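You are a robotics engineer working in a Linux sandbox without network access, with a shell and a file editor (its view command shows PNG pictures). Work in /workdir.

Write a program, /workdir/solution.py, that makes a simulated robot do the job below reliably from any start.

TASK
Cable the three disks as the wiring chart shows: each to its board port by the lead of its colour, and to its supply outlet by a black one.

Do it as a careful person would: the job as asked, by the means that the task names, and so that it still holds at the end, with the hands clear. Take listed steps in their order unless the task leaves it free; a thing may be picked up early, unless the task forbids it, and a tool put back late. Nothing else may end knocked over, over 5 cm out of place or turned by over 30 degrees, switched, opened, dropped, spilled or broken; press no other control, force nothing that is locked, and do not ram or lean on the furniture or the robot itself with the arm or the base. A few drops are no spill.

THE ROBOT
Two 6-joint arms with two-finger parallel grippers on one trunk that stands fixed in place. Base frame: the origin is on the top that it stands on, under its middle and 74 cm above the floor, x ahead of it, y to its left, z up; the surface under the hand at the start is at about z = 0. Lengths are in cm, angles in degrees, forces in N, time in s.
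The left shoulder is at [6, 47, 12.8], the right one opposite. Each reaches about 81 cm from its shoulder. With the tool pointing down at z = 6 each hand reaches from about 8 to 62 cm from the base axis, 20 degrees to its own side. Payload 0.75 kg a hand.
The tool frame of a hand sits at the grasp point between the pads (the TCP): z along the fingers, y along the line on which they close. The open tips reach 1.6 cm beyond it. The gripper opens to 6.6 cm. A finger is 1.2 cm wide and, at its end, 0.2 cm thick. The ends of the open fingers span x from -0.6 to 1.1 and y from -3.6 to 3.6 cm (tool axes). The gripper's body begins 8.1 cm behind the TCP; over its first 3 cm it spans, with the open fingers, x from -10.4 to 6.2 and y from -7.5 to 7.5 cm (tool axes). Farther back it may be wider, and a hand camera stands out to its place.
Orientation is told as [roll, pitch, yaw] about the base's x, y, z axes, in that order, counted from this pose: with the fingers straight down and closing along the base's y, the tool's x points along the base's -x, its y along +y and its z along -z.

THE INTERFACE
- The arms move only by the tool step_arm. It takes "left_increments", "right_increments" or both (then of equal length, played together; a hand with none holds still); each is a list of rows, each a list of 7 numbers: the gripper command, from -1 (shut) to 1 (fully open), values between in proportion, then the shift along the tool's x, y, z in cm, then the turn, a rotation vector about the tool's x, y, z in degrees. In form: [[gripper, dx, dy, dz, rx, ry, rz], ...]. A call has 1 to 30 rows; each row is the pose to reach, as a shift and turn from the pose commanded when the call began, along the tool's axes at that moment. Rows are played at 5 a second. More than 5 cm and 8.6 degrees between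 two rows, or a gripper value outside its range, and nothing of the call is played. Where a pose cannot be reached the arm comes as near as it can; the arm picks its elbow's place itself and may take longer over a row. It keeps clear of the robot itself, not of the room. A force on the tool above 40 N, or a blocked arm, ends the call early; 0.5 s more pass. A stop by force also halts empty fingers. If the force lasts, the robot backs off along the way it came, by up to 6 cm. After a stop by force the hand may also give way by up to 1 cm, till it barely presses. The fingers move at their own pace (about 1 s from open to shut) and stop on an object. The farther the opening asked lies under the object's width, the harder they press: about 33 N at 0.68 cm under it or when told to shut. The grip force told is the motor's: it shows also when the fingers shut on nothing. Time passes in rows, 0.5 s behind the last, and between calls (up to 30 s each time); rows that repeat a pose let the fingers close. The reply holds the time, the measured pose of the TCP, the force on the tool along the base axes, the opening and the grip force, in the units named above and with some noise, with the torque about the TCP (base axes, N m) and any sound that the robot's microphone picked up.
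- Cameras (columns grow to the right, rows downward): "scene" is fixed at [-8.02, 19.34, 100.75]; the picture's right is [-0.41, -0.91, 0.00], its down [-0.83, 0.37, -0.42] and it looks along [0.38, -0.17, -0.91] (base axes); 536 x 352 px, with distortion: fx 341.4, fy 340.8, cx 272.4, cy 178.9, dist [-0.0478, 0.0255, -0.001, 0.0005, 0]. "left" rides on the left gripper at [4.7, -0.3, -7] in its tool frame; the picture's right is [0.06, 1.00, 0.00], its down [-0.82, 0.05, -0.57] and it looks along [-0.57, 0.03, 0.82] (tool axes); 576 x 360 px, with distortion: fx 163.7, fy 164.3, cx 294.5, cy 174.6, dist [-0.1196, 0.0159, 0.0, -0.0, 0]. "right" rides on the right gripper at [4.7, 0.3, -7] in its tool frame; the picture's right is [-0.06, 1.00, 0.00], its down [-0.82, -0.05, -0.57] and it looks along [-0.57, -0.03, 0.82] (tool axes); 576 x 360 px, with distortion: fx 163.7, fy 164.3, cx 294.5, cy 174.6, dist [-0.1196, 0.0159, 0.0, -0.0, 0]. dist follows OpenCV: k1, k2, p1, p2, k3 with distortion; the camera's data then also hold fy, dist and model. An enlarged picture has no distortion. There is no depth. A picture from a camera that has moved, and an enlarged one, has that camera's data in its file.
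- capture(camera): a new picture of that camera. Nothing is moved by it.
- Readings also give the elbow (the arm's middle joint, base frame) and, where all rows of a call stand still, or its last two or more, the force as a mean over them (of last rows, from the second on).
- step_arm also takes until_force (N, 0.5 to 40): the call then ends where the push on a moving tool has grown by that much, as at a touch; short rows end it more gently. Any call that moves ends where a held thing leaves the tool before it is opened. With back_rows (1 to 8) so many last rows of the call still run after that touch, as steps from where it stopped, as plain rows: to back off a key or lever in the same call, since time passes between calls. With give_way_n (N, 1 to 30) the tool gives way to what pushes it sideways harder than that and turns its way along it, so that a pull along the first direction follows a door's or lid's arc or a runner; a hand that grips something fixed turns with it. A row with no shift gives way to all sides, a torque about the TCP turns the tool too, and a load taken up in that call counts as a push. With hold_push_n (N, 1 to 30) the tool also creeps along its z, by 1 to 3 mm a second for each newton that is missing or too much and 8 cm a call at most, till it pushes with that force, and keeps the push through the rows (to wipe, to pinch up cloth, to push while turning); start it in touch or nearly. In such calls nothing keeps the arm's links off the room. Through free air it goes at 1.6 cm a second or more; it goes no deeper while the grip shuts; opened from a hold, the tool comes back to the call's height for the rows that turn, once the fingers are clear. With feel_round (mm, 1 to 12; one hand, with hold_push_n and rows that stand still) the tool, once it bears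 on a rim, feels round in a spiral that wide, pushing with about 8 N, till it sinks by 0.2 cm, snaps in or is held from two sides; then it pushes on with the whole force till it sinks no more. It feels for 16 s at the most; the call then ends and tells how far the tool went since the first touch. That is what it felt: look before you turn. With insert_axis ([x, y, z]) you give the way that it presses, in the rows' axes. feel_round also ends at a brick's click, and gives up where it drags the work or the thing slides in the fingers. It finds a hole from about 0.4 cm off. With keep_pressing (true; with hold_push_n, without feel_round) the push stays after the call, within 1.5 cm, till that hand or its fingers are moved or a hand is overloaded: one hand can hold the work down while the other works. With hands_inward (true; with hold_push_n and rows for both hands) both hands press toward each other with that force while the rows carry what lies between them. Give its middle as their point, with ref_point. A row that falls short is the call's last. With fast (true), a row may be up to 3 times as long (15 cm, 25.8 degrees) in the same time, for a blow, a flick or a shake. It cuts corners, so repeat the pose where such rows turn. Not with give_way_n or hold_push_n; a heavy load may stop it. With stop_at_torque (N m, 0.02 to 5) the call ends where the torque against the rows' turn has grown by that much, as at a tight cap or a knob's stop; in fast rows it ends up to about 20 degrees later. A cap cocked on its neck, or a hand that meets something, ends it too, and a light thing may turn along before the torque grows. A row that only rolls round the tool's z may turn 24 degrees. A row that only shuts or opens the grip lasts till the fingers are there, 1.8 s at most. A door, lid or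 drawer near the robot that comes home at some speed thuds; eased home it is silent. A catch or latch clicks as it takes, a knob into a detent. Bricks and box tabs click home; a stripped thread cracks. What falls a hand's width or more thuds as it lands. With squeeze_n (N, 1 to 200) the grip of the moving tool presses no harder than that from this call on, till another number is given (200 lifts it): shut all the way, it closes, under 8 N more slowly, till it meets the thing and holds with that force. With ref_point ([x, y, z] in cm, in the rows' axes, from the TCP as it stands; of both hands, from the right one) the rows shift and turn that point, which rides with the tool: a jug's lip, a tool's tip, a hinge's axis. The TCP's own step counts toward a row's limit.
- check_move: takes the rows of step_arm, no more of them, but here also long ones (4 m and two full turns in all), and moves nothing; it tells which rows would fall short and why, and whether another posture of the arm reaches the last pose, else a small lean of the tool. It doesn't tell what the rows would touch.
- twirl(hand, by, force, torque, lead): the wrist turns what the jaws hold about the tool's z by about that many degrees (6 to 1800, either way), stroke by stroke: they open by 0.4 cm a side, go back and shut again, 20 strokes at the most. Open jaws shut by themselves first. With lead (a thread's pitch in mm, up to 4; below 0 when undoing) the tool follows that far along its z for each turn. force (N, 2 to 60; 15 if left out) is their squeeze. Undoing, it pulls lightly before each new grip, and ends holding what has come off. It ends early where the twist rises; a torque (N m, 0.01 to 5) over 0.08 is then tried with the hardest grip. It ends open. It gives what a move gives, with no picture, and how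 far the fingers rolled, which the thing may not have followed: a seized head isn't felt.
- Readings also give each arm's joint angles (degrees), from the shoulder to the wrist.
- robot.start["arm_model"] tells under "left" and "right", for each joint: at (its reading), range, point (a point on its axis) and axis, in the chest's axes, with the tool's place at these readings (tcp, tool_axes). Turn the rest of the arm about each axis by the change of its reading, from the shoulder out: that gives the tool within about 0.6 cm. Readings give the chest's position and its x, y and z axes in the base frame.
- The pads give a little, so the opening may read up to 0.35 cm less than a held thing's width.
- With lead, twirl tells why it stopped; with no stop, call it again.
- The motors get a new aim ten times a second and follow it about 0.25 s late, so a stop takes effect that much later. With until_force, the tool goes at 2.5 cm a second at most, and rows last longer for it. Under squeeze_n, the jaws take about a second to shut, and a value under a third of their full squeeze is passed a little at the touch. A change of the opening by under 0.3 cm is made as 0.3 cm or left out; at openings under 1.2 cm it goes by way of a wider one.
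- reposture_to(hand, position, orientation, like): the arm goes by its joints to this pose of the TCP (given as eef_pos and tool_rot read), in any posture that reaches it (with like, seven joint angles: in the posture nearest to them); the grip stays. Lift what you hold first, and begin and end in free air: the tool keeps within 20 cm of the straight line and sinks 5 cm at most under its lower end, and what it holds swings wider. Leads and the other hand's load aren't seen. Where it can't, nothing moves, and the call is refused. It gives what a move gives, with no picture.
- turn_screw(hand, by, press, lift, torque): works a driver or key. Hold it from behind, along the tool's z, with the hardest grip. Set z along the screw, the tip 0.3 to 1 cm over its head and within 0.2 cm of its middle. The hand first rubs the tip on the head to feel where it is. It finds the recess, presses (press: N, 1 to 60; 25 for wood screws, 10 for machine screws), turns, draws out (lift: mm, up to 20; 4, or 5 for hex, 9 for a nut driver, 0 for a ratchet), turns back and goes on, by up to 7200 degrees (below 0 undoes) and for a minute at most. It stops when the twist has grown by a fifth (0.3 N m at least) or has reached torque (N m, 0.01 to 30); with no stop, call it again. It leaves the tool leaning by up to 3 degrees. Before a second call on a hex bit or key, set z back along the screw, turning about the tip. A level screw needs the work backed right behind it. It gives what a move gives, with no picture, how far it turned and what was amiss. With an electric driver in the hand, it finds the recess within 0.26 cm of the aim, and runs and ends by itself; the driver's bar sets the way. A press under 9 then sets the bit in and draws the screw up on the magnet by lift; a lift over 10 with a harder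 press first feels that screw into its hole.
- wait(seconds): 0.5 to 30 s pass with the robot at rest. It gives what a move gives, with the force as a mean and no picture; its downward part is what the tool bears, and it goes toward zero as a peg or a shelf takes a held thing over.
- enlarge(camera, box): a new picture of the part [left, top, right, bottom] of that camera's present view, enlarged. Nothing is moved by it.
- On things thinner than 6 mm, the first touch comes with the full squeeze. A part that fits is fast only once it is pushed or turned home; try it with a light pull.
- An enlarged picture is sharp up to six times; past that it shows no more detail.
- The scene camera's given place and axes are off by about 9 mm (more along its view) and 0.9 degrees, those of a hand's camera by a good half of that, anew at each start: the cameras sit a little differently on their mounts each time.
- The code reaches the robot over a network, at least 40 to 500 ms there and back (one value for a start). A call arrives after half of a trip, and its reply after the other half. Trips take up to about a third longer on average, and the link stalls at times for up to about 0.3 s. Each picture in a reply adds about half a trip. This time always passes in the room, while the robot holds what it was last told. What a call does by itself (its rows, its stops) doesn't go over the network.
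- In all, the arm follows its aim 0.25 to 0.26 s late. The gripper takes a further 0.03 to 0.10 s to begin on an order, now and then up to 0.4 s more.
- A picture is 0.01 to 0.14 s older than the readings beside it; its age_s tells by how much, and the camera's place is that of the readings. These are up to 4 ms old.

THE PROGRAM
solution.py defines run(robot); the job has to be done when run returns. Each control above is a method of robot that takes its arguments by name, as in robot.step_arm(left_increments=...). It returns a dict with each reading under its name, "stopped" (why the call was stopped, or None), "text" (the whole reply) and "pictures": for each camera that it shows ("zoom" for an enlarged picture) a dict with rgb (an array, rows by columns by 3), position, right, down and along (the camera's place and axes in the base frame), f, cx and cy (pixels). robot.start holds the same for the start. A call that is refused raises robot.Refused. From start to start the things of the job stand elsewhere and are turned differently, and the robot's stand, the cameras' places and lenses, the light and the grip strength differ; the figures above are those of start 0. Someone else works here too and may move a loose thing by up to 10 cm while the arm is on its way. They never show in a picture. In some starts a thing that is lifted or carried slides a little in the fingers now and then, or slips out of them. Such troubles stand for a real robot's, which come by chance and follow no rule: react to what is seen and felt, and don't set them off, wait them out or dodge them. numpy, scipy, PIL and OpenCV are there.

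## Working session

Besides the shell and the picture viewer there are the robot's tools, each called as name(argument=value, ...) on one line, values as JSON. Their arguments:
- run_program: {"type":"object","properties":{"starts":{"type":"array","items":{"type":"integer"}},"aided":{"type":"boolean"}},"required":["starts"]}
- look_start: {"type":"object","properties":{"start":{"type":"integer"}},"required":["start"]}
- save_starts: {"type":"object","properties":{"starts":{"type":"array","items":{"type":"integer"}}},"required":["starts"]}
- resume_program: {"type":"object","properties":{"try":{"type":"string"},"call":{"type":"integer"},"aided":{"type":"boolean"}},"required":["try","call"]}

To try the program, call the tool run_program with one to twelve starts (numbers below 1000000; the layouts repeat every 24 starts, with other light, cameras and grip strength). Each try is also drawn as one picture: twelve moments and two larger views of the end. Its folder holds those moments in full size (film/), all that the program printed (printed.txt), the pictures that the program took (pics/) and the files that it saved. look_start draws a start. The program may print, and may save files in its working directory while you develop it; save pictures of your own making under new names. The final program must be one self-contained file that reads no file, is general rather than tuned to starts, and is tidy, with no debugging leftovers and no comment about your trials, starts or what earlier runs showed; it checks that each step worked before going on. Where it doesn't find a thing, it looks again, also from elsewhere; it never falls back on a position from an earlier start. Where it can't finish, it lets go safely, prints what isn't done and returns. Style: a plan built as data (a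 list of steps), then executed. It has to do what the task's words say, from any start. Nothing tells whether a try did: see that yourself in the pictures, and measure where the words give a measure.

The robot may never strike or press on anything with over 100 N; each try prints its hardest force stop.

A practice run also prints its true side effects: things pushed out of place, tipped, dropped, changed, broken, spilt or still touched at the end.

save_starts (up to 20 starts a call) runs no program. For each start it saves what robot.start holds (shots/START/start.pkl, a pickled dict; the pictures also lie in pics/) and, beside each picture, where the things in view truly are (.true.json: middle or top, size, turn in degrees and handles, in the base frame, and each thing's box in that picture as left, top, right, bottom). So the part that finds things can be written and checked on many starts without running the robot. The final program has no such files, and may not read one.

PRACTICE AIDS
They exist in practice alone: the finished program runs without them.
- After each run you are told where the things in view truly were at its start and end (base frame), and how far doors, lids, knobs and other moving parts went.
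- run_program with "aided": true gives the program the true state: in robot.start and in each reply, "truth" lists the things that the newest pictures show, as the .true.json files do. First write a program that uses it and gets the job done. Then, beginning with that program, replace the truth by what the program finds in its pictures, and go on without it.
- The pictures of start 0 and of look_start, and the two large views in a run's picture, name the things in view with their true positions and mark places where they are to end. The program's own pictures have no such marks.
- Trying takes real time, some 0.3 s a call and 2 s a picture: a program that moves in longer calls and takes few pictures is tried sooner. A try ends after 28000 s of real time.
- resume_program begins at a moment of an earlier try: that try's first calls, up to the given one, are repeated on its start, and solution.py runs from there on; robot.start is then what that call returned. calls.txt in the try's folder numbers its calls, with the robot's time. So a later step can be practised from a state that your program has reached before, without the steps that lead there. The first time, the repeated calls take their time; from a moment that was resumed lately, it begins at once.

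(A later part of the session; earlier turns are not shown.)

```bash
cd /workdir && ls src && wc -l src/* && cat src/95_job.py
```

```text
10_geometry.py
20_picture.py
30_tray.py
40_plug.py
45_chart.py
50_arm.py
55_room.py
60_body.py
65_survey.py
70_lead.py
75_taking.py
80_plugging.py
90_plan.py
95_job.py
   168 src/10_geometry.py
   188 src/20_picture.py
    99 src/30_tray.py
   245 src/40_plug.py
    64 src/45_chart.py
   191 src/50_arm.py
   152 src/55_room.py
   173 src/60_body.py
   141 src/65_survey.py
   163 src/70_lead.py
   478 src/75_taking.py
   240 src/80_plugging.py
   108 src/90_plan.py
   137 src/95_job.py
  2547 total
# ---------------------------------------------------------------- the job

TRIES, PATIENCE = 9, 3000  # tries at one lead in a round; seconds after which nothing is tried again
# Disks and kinds of lead, in the order in which standing cables are least in the hands' way.
ORDER = ((2, "data"), (3, "data"), (3, "power"), (2, "power"), (1, "power"), (1, "data"))


def free_hand(body, arm):
    """Open a hand that has nothing to hold, and take it out of the way."""
    if arm.opening < OPEN:
        attempt(withdraw, body, arm, max(arm.opening, arm.width + 1.0))
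    attempt(rest, body, arm)


def take_stock(body, lead):
    """Find out what the hands still hold after a trouble. A plug that is felt but not seen is given up the third time."""
    body.wait(1)
    for end in lead.ends:
        if end.arm and not attempt(check_hold, body, end):
            lead.failures[end] += 1
            if lead.failures[end] > 2 or not attempt(check_grip, end.arm, end.kind, end.state):
                lead.failures[end] = 0
                end.become("hanging")
        elif end.state == "held" and not well_held(end):
            end.state = "lifted"
    lead.settle()
    for arm in body.arms:
        if all(end.arm is not arm for end in lead.ends):
            free_hand(body, arm)
    attempt(check_tray, body)
    for end in lead.ends:
        if lead.other(end).state == "hanging" and end.plug[2, 3] > DISK_TOP and body.room.distances(
                end.anchor({})[0] * (1, 1, 0) + 5 * UP, True) < 3:
            attempt(draw_clear, body, end.arm)


def put_down(body, lead):
    """Lay down whatever the hands hold of a lead; one that hangs free is laid out along the table."""
    for end in lead.ends:
        arm = end.arm
        if arm and lead.other(end).state != "hanging":
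            attempt(let_go, body, lead, end, arm)
        elif arm and attempt(body.travel, *({arm: angles} for angles in dangling(body, end))):
            hand = arm.hand_at(arm.aim)
            sides = sorted(np.arange(-24, 25, 6), key=lambda y: abs(abs(y - hand[1, 3]) - 20))
            attempt(carry, body, arm, ([pose((hand[0, 3], y, z), hand[:3, :3])] for z in (6, 10, 15) for y in sides))
        if end.arm:
            end.become("hanging")
            free_hand(body, arm)
    lead.settle()


def fit_lead(body, key):
    """Get both ends of a lead into their sockets, planning anew after each trouble.

    Where one step fails again and again, the lead is laid down and begun afresh."""
    room, lead = body.room, body.leads[key]
    room.lead, room.wiring = lead, [box for other in body.leads.values() if other.fitted for box in other.arch()]
    for room.doubt in range(TRIES):
        if lead.fitted or (body.time > PATIENCE and lead.failures):
            break
        step = Step(scan_table, None, None)
        try:
            if lead.lying:
                scan_table(body, lead.colour, (0, 0, 35, -35)[room.doubt % 4])
            for step in plan_lead(body, lead):
                note(step.action.__name__.upper(), step.arm.side, step.end.name, len(LOG), clock()); TAG[0] = step.action.__name__
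                step.action(body, lead, step.end, step.arm, *step.details)
                snapshot(body)
        except Trouble as trouble:
            print(f"{lead.name}: {trouble}")
            snapshot(body, True)
            lead.failures.update([step[:3], step.action])
            take_stock(body, lead)
            if lead.failures[step[:3]] % 4 == 0 and all(end.state != "seated" for end in lead.ends):
                put_down(body, lead)
    put_down(body, lead)
    room.lead, room.doubt = None, 0


def inspect(body):
    """Look at each plug that was put in, to see that it is still home. One that isn't counts as loose again.

    For each plug that was heard to pop out unasked, one that looks doubtful does so too."""
    room, ends, doubts = body.room, body.seated(), collections.defaultdict(list)
    if body.heard == body.inspected:
        return
    TAG[0] = "inspect"
    rest(body, *body.arms)
    check_tray(body)
    for arm in body.arms:
        rest(body, body.other(arm))
        own = sorted((end for end in ends if (end.socket[1, 3] > 0) == (arm is body.left)), key=lambda end: tuple(end.socket[:2, 3]))
        for turn, end in itertools.product((15, 35, -10, 50), own):
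            azimuth = yaw_of(room.tray) + arm.chain.sign * turn * DEG
            if min(doubts[end], default=1) > 0.15 and watch(body, arm, middle_of(end.place), azimuth, 52 * DEG, 22, (0, -10, 10)):
                doubts[end].append(standing_out(body, arm, end, room.tray @ end.socket))
                note("INSPECT", end.name, len(LOG), doubts[end][-1])
    popped = len(ends) - body.heard["snap"] + body.heard["pop"]
    for rank, end in enumerate(sorted(ends, key=lambda end: -min(doubts[end], default=0))):
        if min(doubts[end], default=0) > (0.15 if rank < popped else 0.58):
            print(f"The plug has come out of {end.name}.")
            end.become("loose")
    for lead in body.leads.values():
        lead.settle()
    body.heard["pop"] = body.heard["snap"] - len(body.seated())
    body.inspected = body.heard.copy()


def survey(body):
    """Find the tray, correct the arms' models and read the chart."""
    rest(body, *body.arms)
    locate_tray(body)
    for arm in (body.right, body.left):
        learn_arm(body, arm)
    check_tray(body)
    body.leads = leads_for(body.room, study_chart(body))


def clear_hands(body):
    for arm in body.arms:
        free_hand(body, arm)


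ROUND = [*((fit_lead, key) for key in ORDER), (inspect,)]  # later rounds do only what is left to do
JOB = [(survey,), *ROUND, *ROUND, *ROUND, (clear_hands,)]


def run(robot):
    body = Body(robot)
    for action, *arguments in JOB:
        if not any(attempt(action, body, *arguments) for _ in range(3)) and not body.leads:
            print("No lead is fitted.")
            return
    for lead in body.leads.values():
        if not lead.fitted:
            print(f"Not done: {lead.name}.")
```

```bash
cd /workdir && cat src/8*.py src/90*.py
```

```text
# ---------------------------------------------------------------- plugging in

FORCES = (4, 13, 21, 28, 34, 40)  # newtons
# Where a nose is set down on a socket, try after try; y counts away from the socket next to it.
SPOTS = ((0, 0), (-0.1, 0), (0, 0.9), (0.1, 0), (-0.35, 0.6), (0.35, 0.6), (0, -0.08), (-0.35, -0.3), (0, 0.08))
PLAY = np.array([0.35, 0.7, 0.4, 0.5, 0.6, 0.4]) * DEG  # a joint that has turned so far has taken up its friction
RIM = 0.56  # a plug on a socket's rim stands out by about this much


def way_in(room, arm, end, place):
    """Joint angles from above a socket down to where a plug at this place in the hand is home, or None."""
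    hand = room.tray @ end.socket @ inverse(place)
    paths = (straight_to(arm, hand, raised(hand, height)) for height in (13, 9, 5.7))
    path = next((path for path in paths if path is not None), None)
    return path if path is not None and room.clearance({arm: path[-1]}, opening=3.0)[0] > 0.1 else None


def ways_in(body, end):
    """Choose the slant of the fingers for an end. Returns each arm's way to the socket with it, or None."""
    for end.best_slant in SLANT - np.arange(0, 29, 7) * DEG:
        paths = {arm: way_in(body.room, arm, end, inverse(gripping(end.best_slant))) for arm in body.arms}
        spare = (way_in(body.room, arm, end, inverse(gripping(end.best_slant + 5 * DEG))) for arm in body.arms)
        if any(path is not None for path in spare):
            break
    return paths


def well_held(end):
    """Whether a plug sits in the fingers so that it can be pushed home."""
    tip = apply(inverse(end.place), (0, 0, TIP))
    return -1.1 < tip[0] < 0.6 and -LENGTH < tip[2] < -NOSE - 0.5 and 15 * DEG < end.slant < 78 * DEG


def waiting_postures(room, lead, end, arm, path):
    """Joint angles, best first, in which a hand keeps its end of a lead to the side while the other
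    arm goes along path, so that the cable hangs short and ahead of that arm's hand."""
    waiter, anchor, found = end.arm, lead.other(end).anchor({arm: path[-1]})[0], []
    for x, y, z, turn, pitch in itertools.product((4, 1, -2), (12, 15, 18), (4, 8, 12, 15), (0, 35, 70),
                                                  (85, 60) if end.state == "pinched" else (50, 70)):
        point = anchor + room.tray[:3, :3] @ (x, -waiter.chain.sign * y, z)
        R = pointing(waiter.chain.sign * (90 - turn) * DEG, pitch * DEG)
        for angles in waiter.postures(pose(point - R @ apply(end.place, (0, 0, -LENGTH - STUB)), R))[:1]:
            paths = {arm: path[[0, -1]], waiter: np.array([angles] * 2)}
            margin = min(room.apart(paths).min() - 2.5, room.clearance({waiter: angles})[0] - 2, lead.slack(paths).min())
            if margin > -1:
                merit = 3 * min(margin, 0.7) + min(room.clearance({waiter: angles}, True)[0], 1) / 1.5 + ease(angles)
                merit += min(x, 1) / 3 + math.hypot(y, z - 6) / 4
                found.append((merit - np.abs(angles - waiter.aim).sum() / 3, angles))
    return room.best_first(found)


def carry_between(body, lead, choices):
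    """Take both hands to one of choices by stages, so that the cable between them forms no loop that could catch on a hand."""
    for part in (1 / 4, 1 / 3, 1 / 2) * bool(choices):
        stage = lead.stage(choices[0], part)
        now, then, last = body.room.margins({arm: np.array([arm.aim, stage[arm], choices[0][arm]]) for arm in stage}).T
        in_range = all(arm.within(angles) for arm, angles in stage.items())
        note("stage", in_range, then)
        if in_range and (then > np.minimum(np.minimum(now, last), 0) - 0.8).all() and body.travel(stage, *choices) is not stage:
            return
    body.travel(*choices)


def sight_socket(body, arm, end, plug):
    """The pose that a plug would have when home, as the hand's camera tells it.

    Edges that run side by side can be mistaken for each other, so the fit is begun from several places."""
    def fit(shift):
        return fit_shape(TRAY, [(picture, picture.camera)], tray @ pose(shift), np.array([0.3] * 3 + [0.6 * DEG] * 3), TRAY_REACHES)

    tray = body.room.tray
    picture = body.look(arm, apply(tray @ end.socket, cube((-3, 0, 0), (3, 9, 4))))
    picture.cover(around(plug, (0.6, end.kind.width / 2 + 0.1, 1.6)))
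    seen, share = fit((0, 0, 0))
    others = [fit((k, y, k)) for y in (0, -0.25, 0.25, -0.5, 0.5) for k in (0, -0.16, 0.16)]
    for other, better in others + [refit_tray(picture, tray, 0.5, DEG)]:
        if better > share + 0.08:
            seen, share = other, better
    picture.e.update(tray=seen)
    note("socket", share, difference(tray @ end.socket, seen @ end.socket) / U6)
    if share < 0.35:
        raise Trouble(f"{end.name} can't be seen")
    return seen @ end.socket


def line_up(body, arm, end):
    """Look at a plug just over its socket, and at that. Returns the pose that it will have when home."""
    body.nudge(arm, raised(body.room.tray @ end.socket, RIM + 1.3) @ inverse(end.place))
    check_hold(body, end)
    if not well_held(end):
        raise Trouble("the plug has slid in the fingers")
    return sight_socket(body, arm, end, end.plug)


def set_down(body, arm, end, socket):
    """Lower a plug's nose onto a socket.

    The joints come from the same side each time, so the hand misses alike, which is made up for."""
    def angles_for(plug):
        return reach(arm, inverse(arm.miss) @ plug @ inverse(end.place))

    over = raised(socket, RIM + 0.55)
    side = np.where(angles_for(over) - angles_for(socket) > -0.02 * DEG, PLAY, -PLAY)
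    for _ in range(4):
        high, hand = angles_for(over), arm.hand_at(arm.aim)
        start = reach(arm, raised(hand, max(arm.hand_at(high)[2, 3] - hand[2, 3], 0)))
        body.play({arm: [start] + [high + side * k for k in (1, 1, 0.6, 0.25, 0)]}, hold=1)
        arm.miss = arm.hand @ inverse(arm.hand_at(arm.aim))
        note("err", difference(over, end.plug) / U6)
        if np.linalg.norm(difference(over, end.plug)[:2]) < 0.04:
            break
    body.play({arm: np.linspace(arm.aim, angles_for(raised(socket, RIM - 0.25)), 4)[1:]})


def press(body, arm, end, force):
    """Push a plug down with a force, the hand keeping its place."""
    body.play({arm: [arm.aim]}, 3, arm.strain_for(end.place[:3, 3], -UP * force))


def slide_in(body, arm, end, socket):
    """Slide a nose along a socket's rim to the middle, which pushes aside a cable that lies there."""
    for most in (1.2, 0.25, 0.25, 0.2, 0.15, 0.15, 0.15):
        shift = np.clip(socket[:3, 3] - end.plug[:3, 3], -most, most) * (1, 1, 0)
        if np.linalg.norm(shift) < 0.12 or end.plug[2, 3] < socket[2, 3]:
            return
        goal = reach(arm, shifted(arm.hand_at(arm.aim), shift))
        body.play({arm: np.linspace(arm.aim, goal, 3 + round(6 * most))[1:]}, 1, arm.strain)
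        note("slide", difference(socket, end.plug) / U6, arm.force)


def push(body, arm, end, socket, spot):
    """Push a plug harder and harder, unless it stands on the rim or has slid off. Tells whether it has snapped home."""
    snaps, before = body.heard["snap"], -math.inf
    set_down(body, arm, end, socket @ pose(spot))
    for force in FORCES:
        stopped = not attempt(press, body, arm, end, force)
        note("push", force, difference(socket, end.plug) / U6, arm.force)
        x, y, depth = difference(socket, end.plug)[:3]
        if stopped or body.heard["snap"] > snaps or not min(before, -RIM) + 0.04 < depth < 0.8 - math.hypot(x, y):
            break
        if force == FORCES[0] and math.hypot(x, y) > 0.25:
            slide_in(body, arm, end, socket)
        before = depth
    return body.heard["snap"] > snaps


def draw_out(body, arm, end, socket):
    """Pull a plug up, harder and harder, till it is clear of its socket."""
    out = -difference(socket, end.plug)[2]
    body.glide(arm, raised(arm.hand_at(arm.aim), max(RIM + 0.6 - out, 0.5)), speed=0.6)
    for force in (8, 16, 24, 31):
        note("pull", force, difference(socket, end.plug) / U6, arm.force)
        if -difference(socket, end.plug)[2] > RIM + 0.15:
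            return
        press(body, arm, end, -force)
    if -difference(socket, end.plug)[2] < RIM + 0.15:
        raise Trouble(f"the plug doesn't come out of {end.name}")


def standing_out(body, arm, end, socket):
    """By how much a plug stands out of its socket, as the hand's camera sees it. Where that can't be
    measured, the less it shows there the more it is taken to stand out."""
    picture, kind = body.look(arm, around(socket, (0.6, 3.2, 3.2))), end.kind.sunk()
    place, share = refit_plug(picture, end.colour, kind, end.plug, HELD_SPREAD, 0.6)
    picture.cover(around(place, (0.6, kind.width / 2 + 0.1, 1.5)))
    tray, seen = fit_shape(TRAY, [(picture, picture.camera)], socket @ inverse(end.socket),
                           np.array([0.3] * 3 + [0.3 * DEG] * 3), (14, *TRAY_REACHES))
    eye, shoulder = apply(inverse(tray @ end.socket), [picture.camera[:3, 3], apply(place, (kind.thickness / 2, 0, -NOSE))])
    shoulder += (eye - shoulder) * (kind.thickness / 2 - shoulder[0]) / (eye - shoulder)[0]
    picture.e.update(tray=tray, socket=end.socket, given=socket)
    note("stands out", share, seen, shoulder + (0, 0, NOSE), difference(end.plug, place) / U6, difference(socket, tray @ end.socket)[:3])
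    face = picture.project(apply(tray @ end.socket, grid((kind.thickness / 2, 0, -1.9), (0, 0.6, 0.8), 0.1)))
    if end.colour != "black" and sample(colour_masks(picture)[end.colour], face[None]).mean() < 0.1:
        share = min(share, 0.45)
    out = -shoulder[2] - NOSE
    return out if share > 0.5 and abs(shoulder[1]) < 0.2 and out > -0.32 else 0.9 - 0.8 * share


def insert(body, arm, end):
    """Try spot after spot on a socket till the plug snaps home. Returns its pose then."""
    for x, y in SPOTS:
        socket = line_up(body, arm, end)
        note("spot", (x, y))
        if push(body, arm, end, socket, (x, -y if end.kind is WIDE else y, 0)):
            attempt(press, body, arm, end, 1)
            return socket
        draw_out(body, arm, end, socket)
    raise Trouble(f"the plug doesn't go into {end.name}")


def plug_in(body, lead, end, arm):
    """Put a plug into its socket and let go; the other hand follows if it has the other end."""
    room, other = body.room, lead.other(end)
    path = way_in(room, arm, end, end.place)
    if path is None:
        end.state = "lifted"
        raise Trouble(f"the {arm.side} arm can't reach {end.name}")
    if other.arm:
        for each in lead.ends:
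            if 0 < each.slant < 110 * DEG and each.plug[2, 2] > 0.3:
                turn_over(body, lead, each)
        path = way_in(room, arm, end, end.place)
        carry_between(body, lead, [{arm: path[0], other.arm: angles} for angles in waiting_postures(room, lead, other, arm, path)[:5]])
    else:
        body.travel({arm: path[0]})
    note("above", [(each.state, apply(inverse(room.tray), each.anchor({})[0])) for each in lead.ends])
    check_tray(body)
    end.become("seated", None, insert(body, arm, end))
    room.wiring += lead.arch() * lead.fitted
    withdraw(body, arm, end.kind.width + 0.6, *((4, 11) if end is lead.ends[0] else (8, 3)))
    rest(body, arm)


def unplug(body, lead, end, arm):
    """Pull a plug out of its socket again and lift it, so that the other end hangs from it.

    The hand comes down from above, so that the cable doesn't get to lie on it."""
    room, grip = body.room, gripping(end.best_slant)
    rest(body, body.other(arm))
    arm.opening = end.kind.width + 1.0
    path = way_in(room, arm, end, inverse(backed(grip, 3)))
    if path is None:
        raise Trouble(f"the {arm.side} arm can't reach {end.name}")
    body.travel({arm: path[0]})
    check_tray(body)
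    body.nudge(arm, backed(room.tray @ end.socket @ grip, 3))
    place = sight_socket(body, arm, end, end.place)
    for distance in (1.5, 0.5, 0):
        body.nudge(arm, backed(place @ grip, distance), speed=0.6)
    body.grip(arm, 0)
    check_grip(arm, end.kind, "held")
    end.become("held", arm, inverse(arm.hand) @ place)
    if not attempt(draw_out, body, arm, end, place) and body.heard["snap"] - body.heard["pop"] > len(body.seated()):
        end.become("seated", None, place)
        raise Trouble(f"the plug is still in {end.name}")
    lead.other(end).become("hanging")
    draw_clear(body, arm)
    check_hold(body, end)


# ---------------------------------------------------------------- the plan

Step = collections.namedtuple("Step", "action end arm details", defaults=((),))
# Ways to grip a plug on the table: the fingers' slant, whether the camera is turned toward the cable,
# and how far behind the nose's end the fingertips are.
TABLE_GRIPS = (*((slant, False, 2.2) for slant in (50, 58, 68, 46, 75, 90)), (90, True, 2.2),
               (90, False, 1.1), (90, True, 1.1), (112, True, 1.15), (130, True, 1.25))


def room_on_table(room, arm, path, opening):
    """By how much an open hand that goes along path keeps clear of the things on the table."""
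    centres, radii = spheres(arm, path, opening)
    return (room.distances(centres, True) - radii).min() if (centres[..., 2] - radii).min() > -0.4 else -1.0


def ways_to_pick(body, lead):
    """The steps that pick up one of the plugs seen, each with its cost. A plug gripped askew turns on the table."""
    room = body.room
    for plug, arm, (slant, turned, back), skew in itertools.product(body.plugs, body.arms, TABLE_GRIPS, (0, 16, -16)):
        square = gripping(slant * DEG, plug.kind.thickness / 2 - 0.07 - 0.52 * abs(math.cos(slant * DEG)), turned, back)
        grip = pose(between_pads(square), rot((skew * DEG, 0, 0))) @ pose(-between_pads(square)) @ square
        path = approach(arm, plug.place @ grip)
        if path is None or arm.track([raised(plug.place @ grip, 5)], path[-1]) is None:
            continue
        margin = room_on_table(room, arm, path, plug.kind.width + 1.4)
        cost = 5 + abs(slant - 50) / 40 + 0.7 * (slant > 70) + 0.8 * (slant > 80) + abs(skew) / 10 - ease(path) - min(margin, 3) / 2 - 3 * min(plug.score, 0.6)
        cost += 50 * np.clip(plug.crowding - 0.11, 0, 0.25)
        for end in lead.ends:
            if end.kind is plug.kind and margin > 0.5:
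                usable = slant == 50 or (slant < 70 and way_in(room, arm, end, inverse(square)) is not None)
                state = "held" if usable else "lifted" if back > 2 else "pinched"
                yield room.vaguely(cost), Step(pick, end, arm, (plug, grip, state))


def ways_to_drag(body, lead):
    """The steps, best first, that draw a lead into the open by one of the handles seen."""
    room, found = body.room, []
    for (point, azimuth, opening), arm, turn, pitch in itertools.product(body.handles, body.arms, (0, math.pi), (0, 30 * DEG)):
        hand = backed(pose((*point[:2], 0.6 * math.sin(pitch)), pointing(azimuth + turn, pitch)), TIP)
        path = approach(arm, hand)
        if path is None or room_on_table(room, arm, path, opening) < 0.5:
            continue
        for shift in (12 * heading(k * 45 * DEG) for k in range(8)):
            goal = point + shift
            merit = min(room.distances(goal), goal[0] - TABLE_EDGE - 3, 42 - np.linalg.norm(goal - room.tray[:3, 3]), 14)
            found.append(((merit - min(room.distances(point), 8) / 2) / 2 - pitch, (path[-1], arm, hand, shift, opening)))
    for angles, arm, hand, shift, opening in room.best_first(found):
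        way = arm.track([raised(hand, 3), raised(shifted(hand, shift), 3)], angles)
        if way is not None and room_on_table(room, arm, way, opening) > 0.5:
            yield Step(drag, lead.ends[0], arm, (hand, shift, opening))


def cheapest_steps(body, lead):
    """The cheapest list of steps that gets both ends of a lead from where they are into their sockets.

    There may be none."""
    paths = {(arm, end): path for end in lead.ends for arm, path in ways_in(body, end).items()}

    def moves(states):
        """Each step that can come next, with its cost and the new states of the ends that it changes."""
        free = [arm for arm in body.arms if all(arm is not holder for _, holder in states.values())]
        if all(state == "lying" for state, _ in states.values()):
            for cost, step in ways_to_pick(body, lead):
                yield cost, step, {step.end: (step.details[2], step.arm), lead.other(step.end): ("hanging", None)}
        for end, (state, arm) in states.items():
            other = states[lead.other(end)][0]
            for taker in free:
                if state == "hanging":
                    yield 2, Step(take, end, taker), {end: ("held", taker)}
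                if state == "pinched":
                    yield 2, Step(hand_over, end, taker, ("held",)), {end: ("held", taker)}
                if state == "held" or (state == "lifted" and (lead.lying or abs(end.slant) < 95 * DEG)):
                    yield 3, Step(hand_over, end, taker, ("pinched",)), {end: ("pinched", taker)}
                if state == "seated" and other == "loose" and paths[taker, end] is not None:
                    yield (2 - 3 * ease(paths[taker, end]), Step(unplug, end, taker),
                           {end: ("held", taker), lead.other(end): ("hanging", None)})
            if arm and other in ("held", "lifted", "pinched"):
                yield 7, Step(let_go, end, arm), {end: ("hanging", None)}
            if arm and other == "seated":
                yield 12, Step(let_go, end, arm), {end: ("loose", None)}
            if state == "held" and other in ("held", "pinched", "seated") and paths[arm, end] is not None:
                cost = 1 - 3 * ease(paths[arm, end]) + 6 * (other != "seated" and end is lead.ends[1])
                yield cost, Step(plug_in, end, arm), {end: ("seated", None)}

    open_plans, visited = [(0.0, {end: (end.state, end.arm) for end in lead.ends}, [])], []
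    while open_plans:
        open_plans.sort(key=lambda plan: -plan[0])
        total, states, steps = open_plans.pop()
        if all(state == "seated" for state, _ in states.values()):
            return steps
        if states not in visited:
            visited.append(states)
            open_plans += [(total + cost + 0.7 * lead.failures[step[:3]] ** 2, {**states, **changes}, steps + [step])
                           for cost, step, changes in moves(states)]
    return []


def plan_lead(body, lead):
    """The next steps for a lead. One that can't be picked off the table where it lies is drawn elsewhere."""
    steps = cheapest_steps(body, lead)
    if lead.lying and (not steps or lead.failures[pick] > 1):
        lead.failures[pick] = 0
        steps = list(itertools.islice(ways_to_drag(body, lead), 1)) or steps
    if not steps:
        raise Trouble("there is no way to fit it")
    return steps
```

```bash
cd /workdir && cat src/55_room.py src/60_body.py src/70_lead.py
```

```text
# ---------------------------------------------------------------- free space

# Boxes that the arms keep out of: in the tray's frame, and in the base frame while that is unknown.
ON_TRAY = [PLATE[:5] + (BOARD[5],), HEAT_SINK, SUPPLY, (8.1, 9.7, -14.3, 14.3, 0, 12.0)]
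BEHIND_TRAY = [(14.5, 60, -35, 28, 0, 14), (19, 60, -35, 28, 0, 24), (24, 60, -35, 28, 0, 36)]
UNKNOWN = [(12, 80, -45, 25, 0, 13), (45, 80, -45, 25, 0, 24), (50, 80, -45, 25, 0, 36)]
POLE = (np.zeros(3), np.array([-23.3, 0, 60]), 5.0)
TABLE_EDGE = -5.0


def hand_spheres(opening):
    """Spheres (x, y, z, radius) in the tool's axes that together stand for the hand."""
    y = opening / 2
    half = [(x, y + out, z, r) for width, out, z, r in (
        (0.4, 0.1, 1.4, 0.2), (0.9, 0.4, -0.2, 0.4), (1.4, 0.8, -2.2, 0.7), (2.0, 1.3, -4.8, 1.0))
        for x in (-width, width)]
    half += [(x, y, z, 0.8) for y in (1.4, 4.2, 6.9) for x, z in ((-1.6, -7.9), (1.6, -7.9), (-2.4, -9.3), (2.4, -9.3))]
    half += [(-10.9, 1.1, -11.0, 1.1), (-7.8, 1.1, -12.2, 1.4), (-10.4, 1.1, -13.4, 1.3), (0, 1, -13, 4), (0, 1, -18, 4)]
    return np.array(half + [(x, -y, z, r) for x, y, z, r in half] + [(5.1, 0, -8.1, 1.1)])


def spheres(arm, angles, opening=None):
    """The centres of the spheres that stand for an arm, for rows of joint angles, and their radii.

    The hand is taken as it is, or as empty if an opening is given."""
    elbow, wrist, tcp, R = arm.chain.links(angles)
    hand = hand_spheres(opening) if opening else np.vstack([hand_spheres(max(arm.width, arm.opening)), (*arm.load, 0.3)])
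    t = np.linspace(0.2, 1, 5)[:, None]
    centres = [tcp[:, None] + apply(arm.bend, hand[:, :3]) @ R.transpose(0, 2, 1),
               elbow[:, None] + t * (wrist - elbow)[:, None],
               arm.chain.shoulder + t * (elbow - arm.chain.shoulder)[:, None]]
    return np.concatenate(centres, 1), np.r_[hand[:, 3], [4.2] * 10]


def box_distances(boxes, points):
    boxes = np.asarray(boxes, float)
    beyond = np.maximum(boxes[:, 0::2] - points[..., None, :], points[..., None, :] - boxes[:, 1::2])
    return (np.linalg.norm(np.maximum(beyond, 0), axis=-1) + np.minimum(beyond.max(-1), 0)).min(-1)


class Room:
    """Tells how far the arms are from the furniture and from each other, and finds ways for them."""

    def __init__(self, arms):
        self.arms, self.tray, self.chart, self.wiring, self.lead = arms, None, None, [], None
        self.feet, self.posts = ([(x - r, x + r, y - r, y + r, 0, top) for r, top in sizes for x, y, _ in (
            arm.chain.shoulder for arm in arms)] for sizes in ([(9, 2)], [(6, 17), (3, 90)]))
        self.random, self.doubt = np.random.default_rng(0), 0

    def vaguely(self, value):
        """A cost or merit, blurred after troubles so that other choices get their turn."""
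        return self.random.normal(value, 0.3 * min(self.doubt, 3))

    def best_first(self, options):
        """What follows the merit in each option, by falling merit."""
        return [option[1] for option in sorted(options, key=lambda option: self.vaguely(-option[0]))]

    def distances(self, points, wiring=False):
        """From points to the nearest thing that stands on the table."""
        foot, top, radius = POLE
        along = np.clip((points - foot) @ unit(top - foot), 0, None)
        pole = np.linalg.norm(points - foot - along[..., None] * unit(top - foot), axis=-1) - radius
        things = [(np.eye(4), self.feet + UNKNOWN * (self.tray is None))]
        if self.tray is not None:
            things.append((self.tray, ON_TRAY + self.wiring * wiring + BEHIND_TRAY * (self.chart is None)))
        if self.chart is not None:
            things += [(self.chart, [STAND]), (self.chart @ CARD, [SHEET])]
        return np.min([pole] + [box_distances(boxes, apply(inverse(place), points)) for place, boxes in things], axis=0)

    def backdrop(self, eye, point):
        """By how much the line of sight misses dark things beyond a point."""
        ray = unit(point - eye)
        line = point + np.linspace(0.1, 1, 10)[:, None] * ray * point[2] / max(-ray[2], point[2] / 60)
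        feet = np.array([arm.chain.shoulder for arm in self.arms]) * (1, 1, 0.5)
        return min(self.distances(line).min(), np.linalg.norm(line[:, None] - feet, axis=2).min() - 12,
                   line[-1, 0] - TABLE_EDGE + line[-1, 2])

    def clearance(self, paths, wiring=False, opening=None):
        """The least gap to the table and the things on it at each row of paths, a dict of rows of
        joint angles for the arms that move."""
        gaps = []
        for arm, rows in paths.items():
            centres, radii = spheres(arm, np.atleast_2d(rows), opening)
            gaps += [(np.minimum(self.distances(centres, wiring), centres[..., 2]) - radii).min(1),
                     (box_distances(self.posts, centres[:, :-10]) - radii[:-10]).min(1)]
        return np.min(gaps, axis=0)

    def apart(self, paths):
        """The least gap between the arms at each row of paths."""
        (a, ra), (b, rb) = (spheres(arm, np.atleast_2d(paths.get(arm, arm.aim))) for arm in self.arms)
        square = (a * a).sum(2)[:, :, None] + (b * b).sum(2)[:, None] - 2 * a @ b.transpose(0, 2, 1)
        return (np.sqrt(np.maximum(square, 0)) - ra[:, None] - rb).min((1, 2))

    def margins(self, paths):
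        """By how much the arms are clear of things, each other and the wiring, and the lead in hand is at ease."""
        clear = self.clearance(paths) - 2.5
        return np.vstack([clear, self.apart(paths) - 2.5, self.clearance(paths, True) if self.wiring else clear,
                          self.lead.slack(paths) if self.lead else clear])

    def way(self, goals):
        """Corners of a free way to goals, a dict of joint angles; None if there is none.

        Random trees grow from both ends till they meet. Near its ends a way needs no more room than
        there is. A wrist may be straight only in passing."""
        arms, weights = list(goals), np.tile([45, 45, 35, 14, 20, 10], len(goals))
        start, end, low, high = (np.concatenate(rows) * weights for rows in zip(*(
            (arm.aim, goals[arm], JOINT_LOW + JOINT_MARGIN + arm.offsets, JOINT_HIGH - JOINT_MARGIN + arm.offsets)
            for arm in arms)))

        def split(rows):
            return dict(zip(arms, np.split(np.array(rows) / weights, len(arms), axis=1)))

        def free_part(a, b):
            """The rows on the line from a to b up to the first that isn't free, and whether that is all of them."""
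            rows = np.linspace(a, b, int(np.linalg.norm(b - a) / 1.5) + 2)
            away = np.linalg.norm(rows[:, None] - [start, end], axis=2)
            free = (self.margins(split(rows)) > np.minimum((ends[:, None] + 0.08 * away).min(2), 0) - 0.3).all(0)
            for arm, angles in split(rows).items():
                turns = np.abs(angles[-1] - angles[0])
                free &= (np.abs(angles[:, 4] - arm.offsets[4]) > STRAIGHT_WRIST) | (turns[4] >= 0.5 * turns.max())
            return (rows, True) if free.all() else (rows[:free.argmin()], False)

        def grow(tree, target, reach):
            """Extend the branch that ends nearest to target. Returns it, and whether it has got there."""
            branch = tree[np.linalg.norm([branch[-1] for branch in tree] - target, axis=1).argmin()]
            rows, whole = free_part(branch[-1], branch[-1] + (target - branch[-1]) * min(
                1, reach / (np.linalg.norm(target - branch[-1]) + 1e-9)))
            if whole or len(rows) > 2:
                branch = branch + [rows[-1 if whole else -2]]
                tree.append(branch)
            return branch, whole

        def shortened(corners):
            for _ in range(60 * (len(corners) > 2)):
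                at = np.sort(self.random.uniform(-0.3, len(corners) - 0.7, 2).clip(0, len(corners) - 1))
                a, b = rows_at(at, corners)
                if math.ceil(at[1]) - math.floor(at[0]) > 1 and free_part(a, b)[1]:
                    corners = corners[:math.ceil(at[0])] + [a, b] + corners[math.floor(at[1]) + 1:]
            return split(corners)

        ends, trees = self.margins(split([start, end])), ([[start]], [[end]])
        if ends[:2, 1].min() < -2.5:
            return None
        if free_part(start, end)[1]:
            return split([start, end])
        for turn in range(1200):
            target = start + (end - start) * self.random.uniform() + self.random.normal(0, min(5 + turn / 12, 30), len(start))
            branch, _ = grow(trees[turn % 2], np.clip(target, low, high), 20)
            other, met = grow(trees[1 - turn % 2], branch[-1], math.inf)
            if met:
                return shortened((branch + other[-2::-1])[::-1 if turn % 2 else 1])
        return None
# ---------------------------------------------------------------- moving and looking

def cube(centre, half):
    return np.asarray(centre, float) + np.array(list(itertools.product((-1, 1), repeat=3))) * half


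def rows_at(marks, rows):
    """Rows of numbers taken at marks that may lie between them."""
    return np.column_stack([np.interp(marks, np.arange(len(rows)), column) for column in np.transpose(rows)])


def durations(paths, speed):
    """How many rows each step of paths, a dict of rows of joint angles, takes at this many cm a row."""
    needs = []
    for arm, rows in paths.items():
        _, _, tcp, R = arm.chain.links(rows)
        needs += [np.linalg.norm(np.diff(tcp, axis=0), axis=1) / speed,
                  np.linalg.norm(np.diff(R, axis=0), axis=(1, 2)) / math.sqrt(2) / (5.8 * DEG),
                  np.abs(np.diff(rows, axis=0)).max(1) / (9 * DEG)]
    return np.max(needs, axis=0) + 1e-6


def timed(paths, speed):
    """Rows along paths, a dict of corners in joint angles, that start and end gently."""
    count = len(next(iter(paths.values())))
    at = np.linspace(0, count - 1, max(60, 3 * count))
    total = np.r_[0, np.cumsum(durations({arm: rows_at(at, corners) for arm, corners in paths.items()}, speed))]
    t = np.linspace(0, 1, math.ceil(total[-1] * 1.4) + 1)[1:]
    marks = np.interp((t - 0.4 * np.sin(2 * math.pi * t) / (2 * math.pi)) * total[-1], total, at)
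    return {arm: rows_at(marks, corners) for arm, corners in paths.items()}


class Body:
    """Both arms, with the moves and looks that the job is made of."""

    def __init__(self, robot):
        self.robot = robot
        self.left, self.right = self.arms = [Arm(side, robot.start) for side in ("left", "right")]
        self.room, self.sightings, self.plugs, self.handles, self.leads = Room(self.arms), [], [], [], {}
        self.time, self.heard = 0.0, collections.Counter()
        self.scene = None  # the scene camera's true pose, once it is known
        self.inspected = self.heard.copy()  # what had been heard when the plugs were last looked over

    def other(self, arm):
        return self.right if arm is self.left else self.left

    def seated(self):
        return [end for lead in self.leads.values() for end in lead.ends if end.state == "seated"]

    def call(self, control, **arguments):
        """Use one of the robot's controls, and take in the readings of its reply."""
        try:
            reply = getattr(self.robot, control)(**arguments)
        except self.robot.Refused as refusal:
            raise Trouble(f"{control} was refused: {refusal}") from refusal
        self.heard.update(re.findall("snap|pop|thud", " ".join(re.findall("^heard:.*", reply["text"], re.M))))
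        if "left_eef_pos" in reply:
            self.time = reply["t"]
            for arm in self.arms:
                arm.read(reply)
        return reply

    def verify(self, reply):
        """Raise Trouble if the robot has stopped or fallen short, or an arm isn't where it was told to be."""
        stopped = reply["stopped"] or " ".join(re.findall(".*out of reach.*", reply["text"]))
        astray = [arm for arm in self.arms if gap(arm.reading, arm.chain.tool(arm.told))[0] > 5.5
                  or np.abs(arm.joints - arm.told).max() > 18 * DEG]
        if stopped or astray:
            note("ASTRAY", [(arm.side[0], (arm.told / DEG).round(), ((arm.joints - arm.told) / DEG).round()) for arm in self.arms])
            for arm in self.arms:
                arm.take_command(arm.reading, arm.joints)
                arm.in_step = False
            raise Trouble(stopped or f"the {astray[0].side} arm hasn't followed")

    def get_in_step(self, arm):
        """If need be, command an arm's present aim outright, so that later rows count from a known pose."""
        if arm.in_step and np.abs(arm.joints - arm.told).max() < 4 * DEG:
            return
        note("RESYNC", arm.side, arm.in_step, (arm.told / DEG).round(), ((arm.joints - arm.told) / DEG).round())
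        tool = arm.chain.tool(arm.told)
        turn = Rotation.from_matrix(tool[:3, :3] @ pointing(0, 0)).as_euler("xyz", degrees=True)
        reply = self.call("reposture_to", hand=arm.side, position=tool[:3, 3].tolist(), orientation=turn.tolist(),
                          like=np.insert(arm.told / DEG, 2, 0).tolist())
        arm.take_command(tool, arm.told)
        arm.in_step = True
        self.verify(reply)

    def play(self, paths, hold=0, strain=None):
        """Play paths, a dict of rows of true joint angles, and hold the last row.

        strain tells how the joints are to press. Steps too long for a row are divided."""
        pressing = np.zeros(6) if strain is None else strain
        paths = {arm: np.vstack([np.r_[arm.aim, arm.strain]] + [np.r_[row, pressing] for row in [*rows] + [rows[-1]] * hold])
                 for arm, rows in paths.items()}
        needs = durations({arm: rows[:, :6] + rows[:, 6:] for arm, rows in paths.items()}, 3.3)
        marks = np.concatenate([np.linspace(k + 1, k, math.ceil(need - 0.02) or 1, endpoint=False)[::-1] for k, need in enumerate(needs)])
        for part in np.array_split(marks, math.ceil(len(marks) / 30)):
            parts = {arm: arm.rows(*np.split(rows_at(part, rows), 2, axis=1)) for arm, rows in paths.items()}
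            reply = self.call("step_arm", **{f"{arm.side}_increments": rows for arm, (rows, _) in parts.items()})
            for arm, (_, state) in parts.items():
                arm.told, arm.lead, arm.strain, arm.command = state
            self.verify(reply)

    def travel(self, *choices):
        """Take arms round whatever is in the way to the first of these goals that they can get to.

        A goal is a dict of joint angles."""
        for goals in choices:
            if all(arm.in_step and np.allclose(arm.aim, angles) for arm, angles in goals.items()):
                return goals
            corners = self.room.way(goals)
            if corners is not None:
                for arm in goals:
                    attempt(self.get_in_step, arm)
                self.play(timed(corners, 2.5 if any(arm.opening == 0 for arm in goals) else 3.2), hold=1)
                for arm in goals:
                    attempt(self.get_in_step, arm)
                return goals
        raise Trouble("there is no free way for the arm")

    def glide(self, arm, *hands, speed=2.5):
        """Move the hand on straight lines through these poses."""
        path = arm.track(hands, slack=0.3)
        if path is None:
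            raise Trouble(f"the {arm.side} arm can't reach")
        self.play(timed({arm: path}, speed), hold=1)

    def nudge(self, arm, goal, speed=1.2):
        """Move the hand by what it lacks to this pose."""
        self.glide(arm, goal @ inverse(arm.hand) @ arm.hand_at(arm.aim), speed=speed)

    def grip(self, arm, opening):
        arm.opening = float(np.clip(opening, 0, OPEN))
        row = [arm.opening / OPEN * 2 - 1] + [0.0] * 6
        self.verify(self.call("step_arm", **{f"{arm.side}_increments": [row] * 3}))

    def wait(self, seconds):
        self.call("wait", seconds=seconds)

    def overlook(self, points):
        """An enlarged picture of these points from the scene camera."""
        lens = self.robot.start["pictures"]["scene"]
        camera = camera_pose(lens) if self.scene is None else self.scene
        return Picture(self.call("enlarge", camera="scene", box=frame(lens, camera, points))["pictures"]["zoom"], camera)

    def peer(self, arm, points=None, box=None):
        """An enlarged picture of these points from a hand's camera, with the fingers marked as covering."""
        box = box or frame(arm.lens, arm.hand @ arm.mount, points)
        data = self.call("enlarge", camera=arm.side, box=box)["pictures"]["zoom"]
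        arm.reading = camera_pose(data) @ inverse(arm.given_mount)
        picture = Picture(data, arm.hand @ arm.mount)
        arm.cover_fingers(picture)
        return picture

    def look(self, arm, points):
        """As peer, for things farther off: the other arm is marked as covering, too."""
        picture, other = self.peer(arm, points), self.other(arm)
        centres, radii = spheres(other, (other.joints + other.offsets)[None])
        for local, radius in zip(apply(inverse(picture.camera), centres[0]), radii):
            if local[2] > max(radius + 1, 0.3 * np.linalg.norm(local)):
                size = (radius + 0.4) * picture.f * np.linalg.norm(local) / local[2] ** 2
                cv2.circle(picture.covered, picture.pixels(local).round().astype(int).tolist(), round(size), 1, -1)
        return picture

    def free_posture(self, arm, hands, margin):
        """The joint angles for the first of these poses that is in reach and in free space."""
        for hand in hands:
            for angles in arm.postures(hand):
                if self.room.margins({arm: angles[None]}).min() > margin:
                    return angles
        return None


# ---------------------------------------------------------------- leads

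CABLE = 28.0  # from the back of one plug to the back of the other
STUB = 3.0  # how far a cable runs on straight from a plug or from the fingers
SPAN = CABLE - 2 * STUB - 1  # the most that may lie between those straight parts
SLANT = 50 * DEG  # between the fingers and a plug that they hold


def seat(x, y, top):
    """The pose in the tray's frame of a plug that is home in the socket with its mouth here."""
    return pose((x, y, top - NOSE), pointing(0, 0))


def curve(a, from_a, b, from_b):
    """Points along a cable that leaves a and b in these directions, for rows of each."""
    t = np.linspace(0, 1, 15)[:, None, None]
    straight = (1 - t) ** 2 * (1 + 2 * t) * a + t ** 2 * (3 - 2 * t) * b
    bulge, size = 3 * t * (1 - t) * ((1 - t) * from_a + t * from_b), np.array([14.0])
    for _ in range(4):
        length = np.linalg.norm(np.diff(straight + size[:, None] * bulge, axis=0), axis=2).sum(0)
        size = np.clip(size + 0.9 * (CABLE - length), 0, 20)
    return (straight + size[:, None] * bulge).transpose(1, 0, 2)


def passing(arm, angles, cable):
    """The gap between an arm and a cable, for rows of joint angles and of points along the cable."""
    centres, radii = spheres(arm, angles)
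    return (np.linalg.norm(centres[:, None] - cable[:, :, None], axis=3) - radii).min((1, 2))


class End:
    """One end of a lead.

    Its state is lying, hanging, seated, held (so that it can be put in), pinched (near its nose),
    lifted (held in any other way) or loose (free while the other end is seated). place is the
    plug's pose: in the hand of the arm that has it, if there is one. best_slant is the slant of the
    fingers with which an arm gets the plug to its socket."""

    def __init__(self, name, colour, kind, socket):
        self.name, self.colour, self.kind, self.socket = name, colour, kind, socket
        self.best_slant = SLANT
        self.become("lying")

    def become(self, state, arm=None, place=None):
        self.state, self.arm, self.place = state, arm, place
        if arm is not None:
            arm.load = apply(place, (0, 0, -1))

    @property
    def plug(self):
        return self.place if self.arm is None else self.arm.hand @ self.place

    @property
    def slant(self):
        """The angle from the fingers' direction to the nose's, toward the camera's side."""
        return math.atan2(self.place[0, 2], self.place[2, 2])

    def anchor(self, paths, stub=STUB):
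        """The point from which the cable runs free, at each row of paths."""
        point = apply(self.place, (0, 0, -LENGTH - stub))
        if self.arm is None:
            return point[None]
        _, _, tcp, R = self.arm.chain.links(np.atleast_2d(paths.get(self.arm, self.arm.aim)))
        return tcp + R @ apply(self.arm.bend, point)

    def unwound(self, paths, target, cone=52):
        """How far the cable, led to target, is from winding round the fingers at each row of paths,
        and from the cone of so many degrees that the hand takes up behind them."""
        _, _, tcp, R = self.arm.chain.links(np.atleast_2d(paths.get(self.arm, self.arm.aim)))
        away = ((target - tcp)[:, None] @ R)[:, 0] * (np.sign(self.slant), 1, 1)
        away /= np.linalg.norm(away, axis=1, keepdims=True) + 1e-6
        winding = rot_y(np.linspace(abs(self.slant) + 12 * DEG, 162 * DEG, 6))[:, :, 2]
        return np.minimum(np.arccos((away @ winding.T).max(1)) / DEG - 32, np.arccos(-away[:, 2]) / DEG - cone) / 5


class Lead:
    """A lead, with its end for the disk first."""

    def __init__(self, room, *ends):
        self.room, self.ends, self.colour = room, ends, ends[0].colour
        self.name = f"the {self.colour} lead from {ends[0].name} to {ends[1].name}"
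        self.failures = collections.Counter()

    def other(self, end):
        return self.ends[end is self.ends[0]]

    @property
    def fitted(self):
        return all(end.state == "seated" for end in self.ends)

    @property
    def lying(self):
        return all(end.state == "lying" for end in self.ends)

    def settle(self):
        """Give each end that is neither held nor seated the state that follows from the other end's."""
        for end in self.ends:
            other = self.other(end)
            if not (end.arm or end.state == "seated"):
                end.become("hanging" if other.arm else "loose" if other.state == "seated" else "lying")

    def cable(self, paths):
        """Points along the cable at each row of paths, while both ends are held or seated."""
        (a, b), (a1, b1) = ([end.anchor(paths, stub) for end in self.ends] for stub in (0, 1))
        return curve(a, a1 - a, b, b1 - b)

    def chord(self, angles):
        """From where the cable runs free at the disk's end to where it does at the other."""
        return self.ends[1].anchor(angles)[0] - self.ends[0].anchor(angles)[0]

    def stage(self, goals, part):
        """Joint angles of both arms, this part of the way to goals, at which the cable has swung round
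        by that part and is still stretched out."""
        def split(angles):
            return dict(zip(goals, angles.reshape(2, 6)))

        chords, shares = np.array([self.chord({}), self.chord(goals)]), np.array([1 - part, part])
        lengths = np.linalg.norm(chords, axis=1)
        chord = unit(shares / lengths @ chords) * (shares @ lengths)
        plain = np.concatenate([shares @ [arm.aim, goal] for arm, goal in goals.items()])
        plain[4::6] = np.copysign(np.maximum(np.abs(plain[4::6]), 2 * STRAIGHT_WRIST), plain[4::6])
        weights = np.tile([6, 6, 6, 60, 60, 60], 2)
        return split(least_squares(lambda angles: np.r_[self.chord(split(angles)) - chord, weights * (angles - plain)], plain).x)

    def arch(self):
        """Boxes in the tray's frame in which the cable stands when both ends are seated."""
        points = apply(inverse(self.room.tray), self.cable({})[0, 3:-3:2])
        return [(x - 2.2, x + 2.2, y - 2.2, y + 2.2, 0, max(z + 2, 20)) for x, y, z in points]

    def slack(self, paths):
        """Margins, each for all rows of paths, against the lead's being taut, caught or wound round a hand."""
        margins = [np.full(len(next(iter(paths.values()))), 9.0)]
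        fixed = [end for end in self.ends if end.arm or end.state == "seated"]
        if len(fixed) == 2:
            a, b, cable = *(end.anchor(paths) for end in fixed), self.cable(paths)
            if any(end.arm in paths for end in fixed):
                span = np.linalg.norm(b - a, axis=1)
                margins += [SPAN - span, span - 7] + [end.unwound(paths, target, 60) for end, target in zip(fixed, (b, a)) if end.arm]
        elif fixed and fixed[0].arm:
            a = fixed[0].anchor(paths)
            b = a - UP * (CABLE + LENGTH - STUB)
            cable = np.linspace(a, b, 12, axis=1)
            if fixed[0].arm in paths:
                margins += [self.room.distances(np.maximum(b, (-99, -99, 5)), True) - 4, b[:, 2] - 3,
                            fixed[0].unwound(paths, b)]
        else:
            return np.array(margins)
        margins += [passing(arm, paths[arm], cable) - 3 for arm in set(paths) - {end.arm for end in fixed}]
        return np.array(np.broadcast_arrays(*margins))


def leads_for(room, wiring):
    """The leads, by disk and kind, for wiring, which tells each disk's colour, board port and supply outlet."""
    leads = {}
    for disk, (colour, port, outlet) in wiring.items():
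        y = DISK_Y[disk - 1]
        leads[disk, "data"] = Lead(room, End(f"the data socket of disk {disk}", colour, DATA, seat(DISK_X, y + 1.8, 11.99)),
                                   End(f"board port {port}", colour, DATA, seat(0, PORT_Y[port - 1], 2.65)))
        leads[disk, "power"] = Lead(room, End(f"the power socket of disk {disk}", "black", WIDE, seat(DISK_X, y - 1.4, 11.99)),
                                    End(f"supply outlet {outlet}", "black", THICK, seat(-2.05, OUTLET_Y[outlet - 1], 7.96)))
    return leads
```

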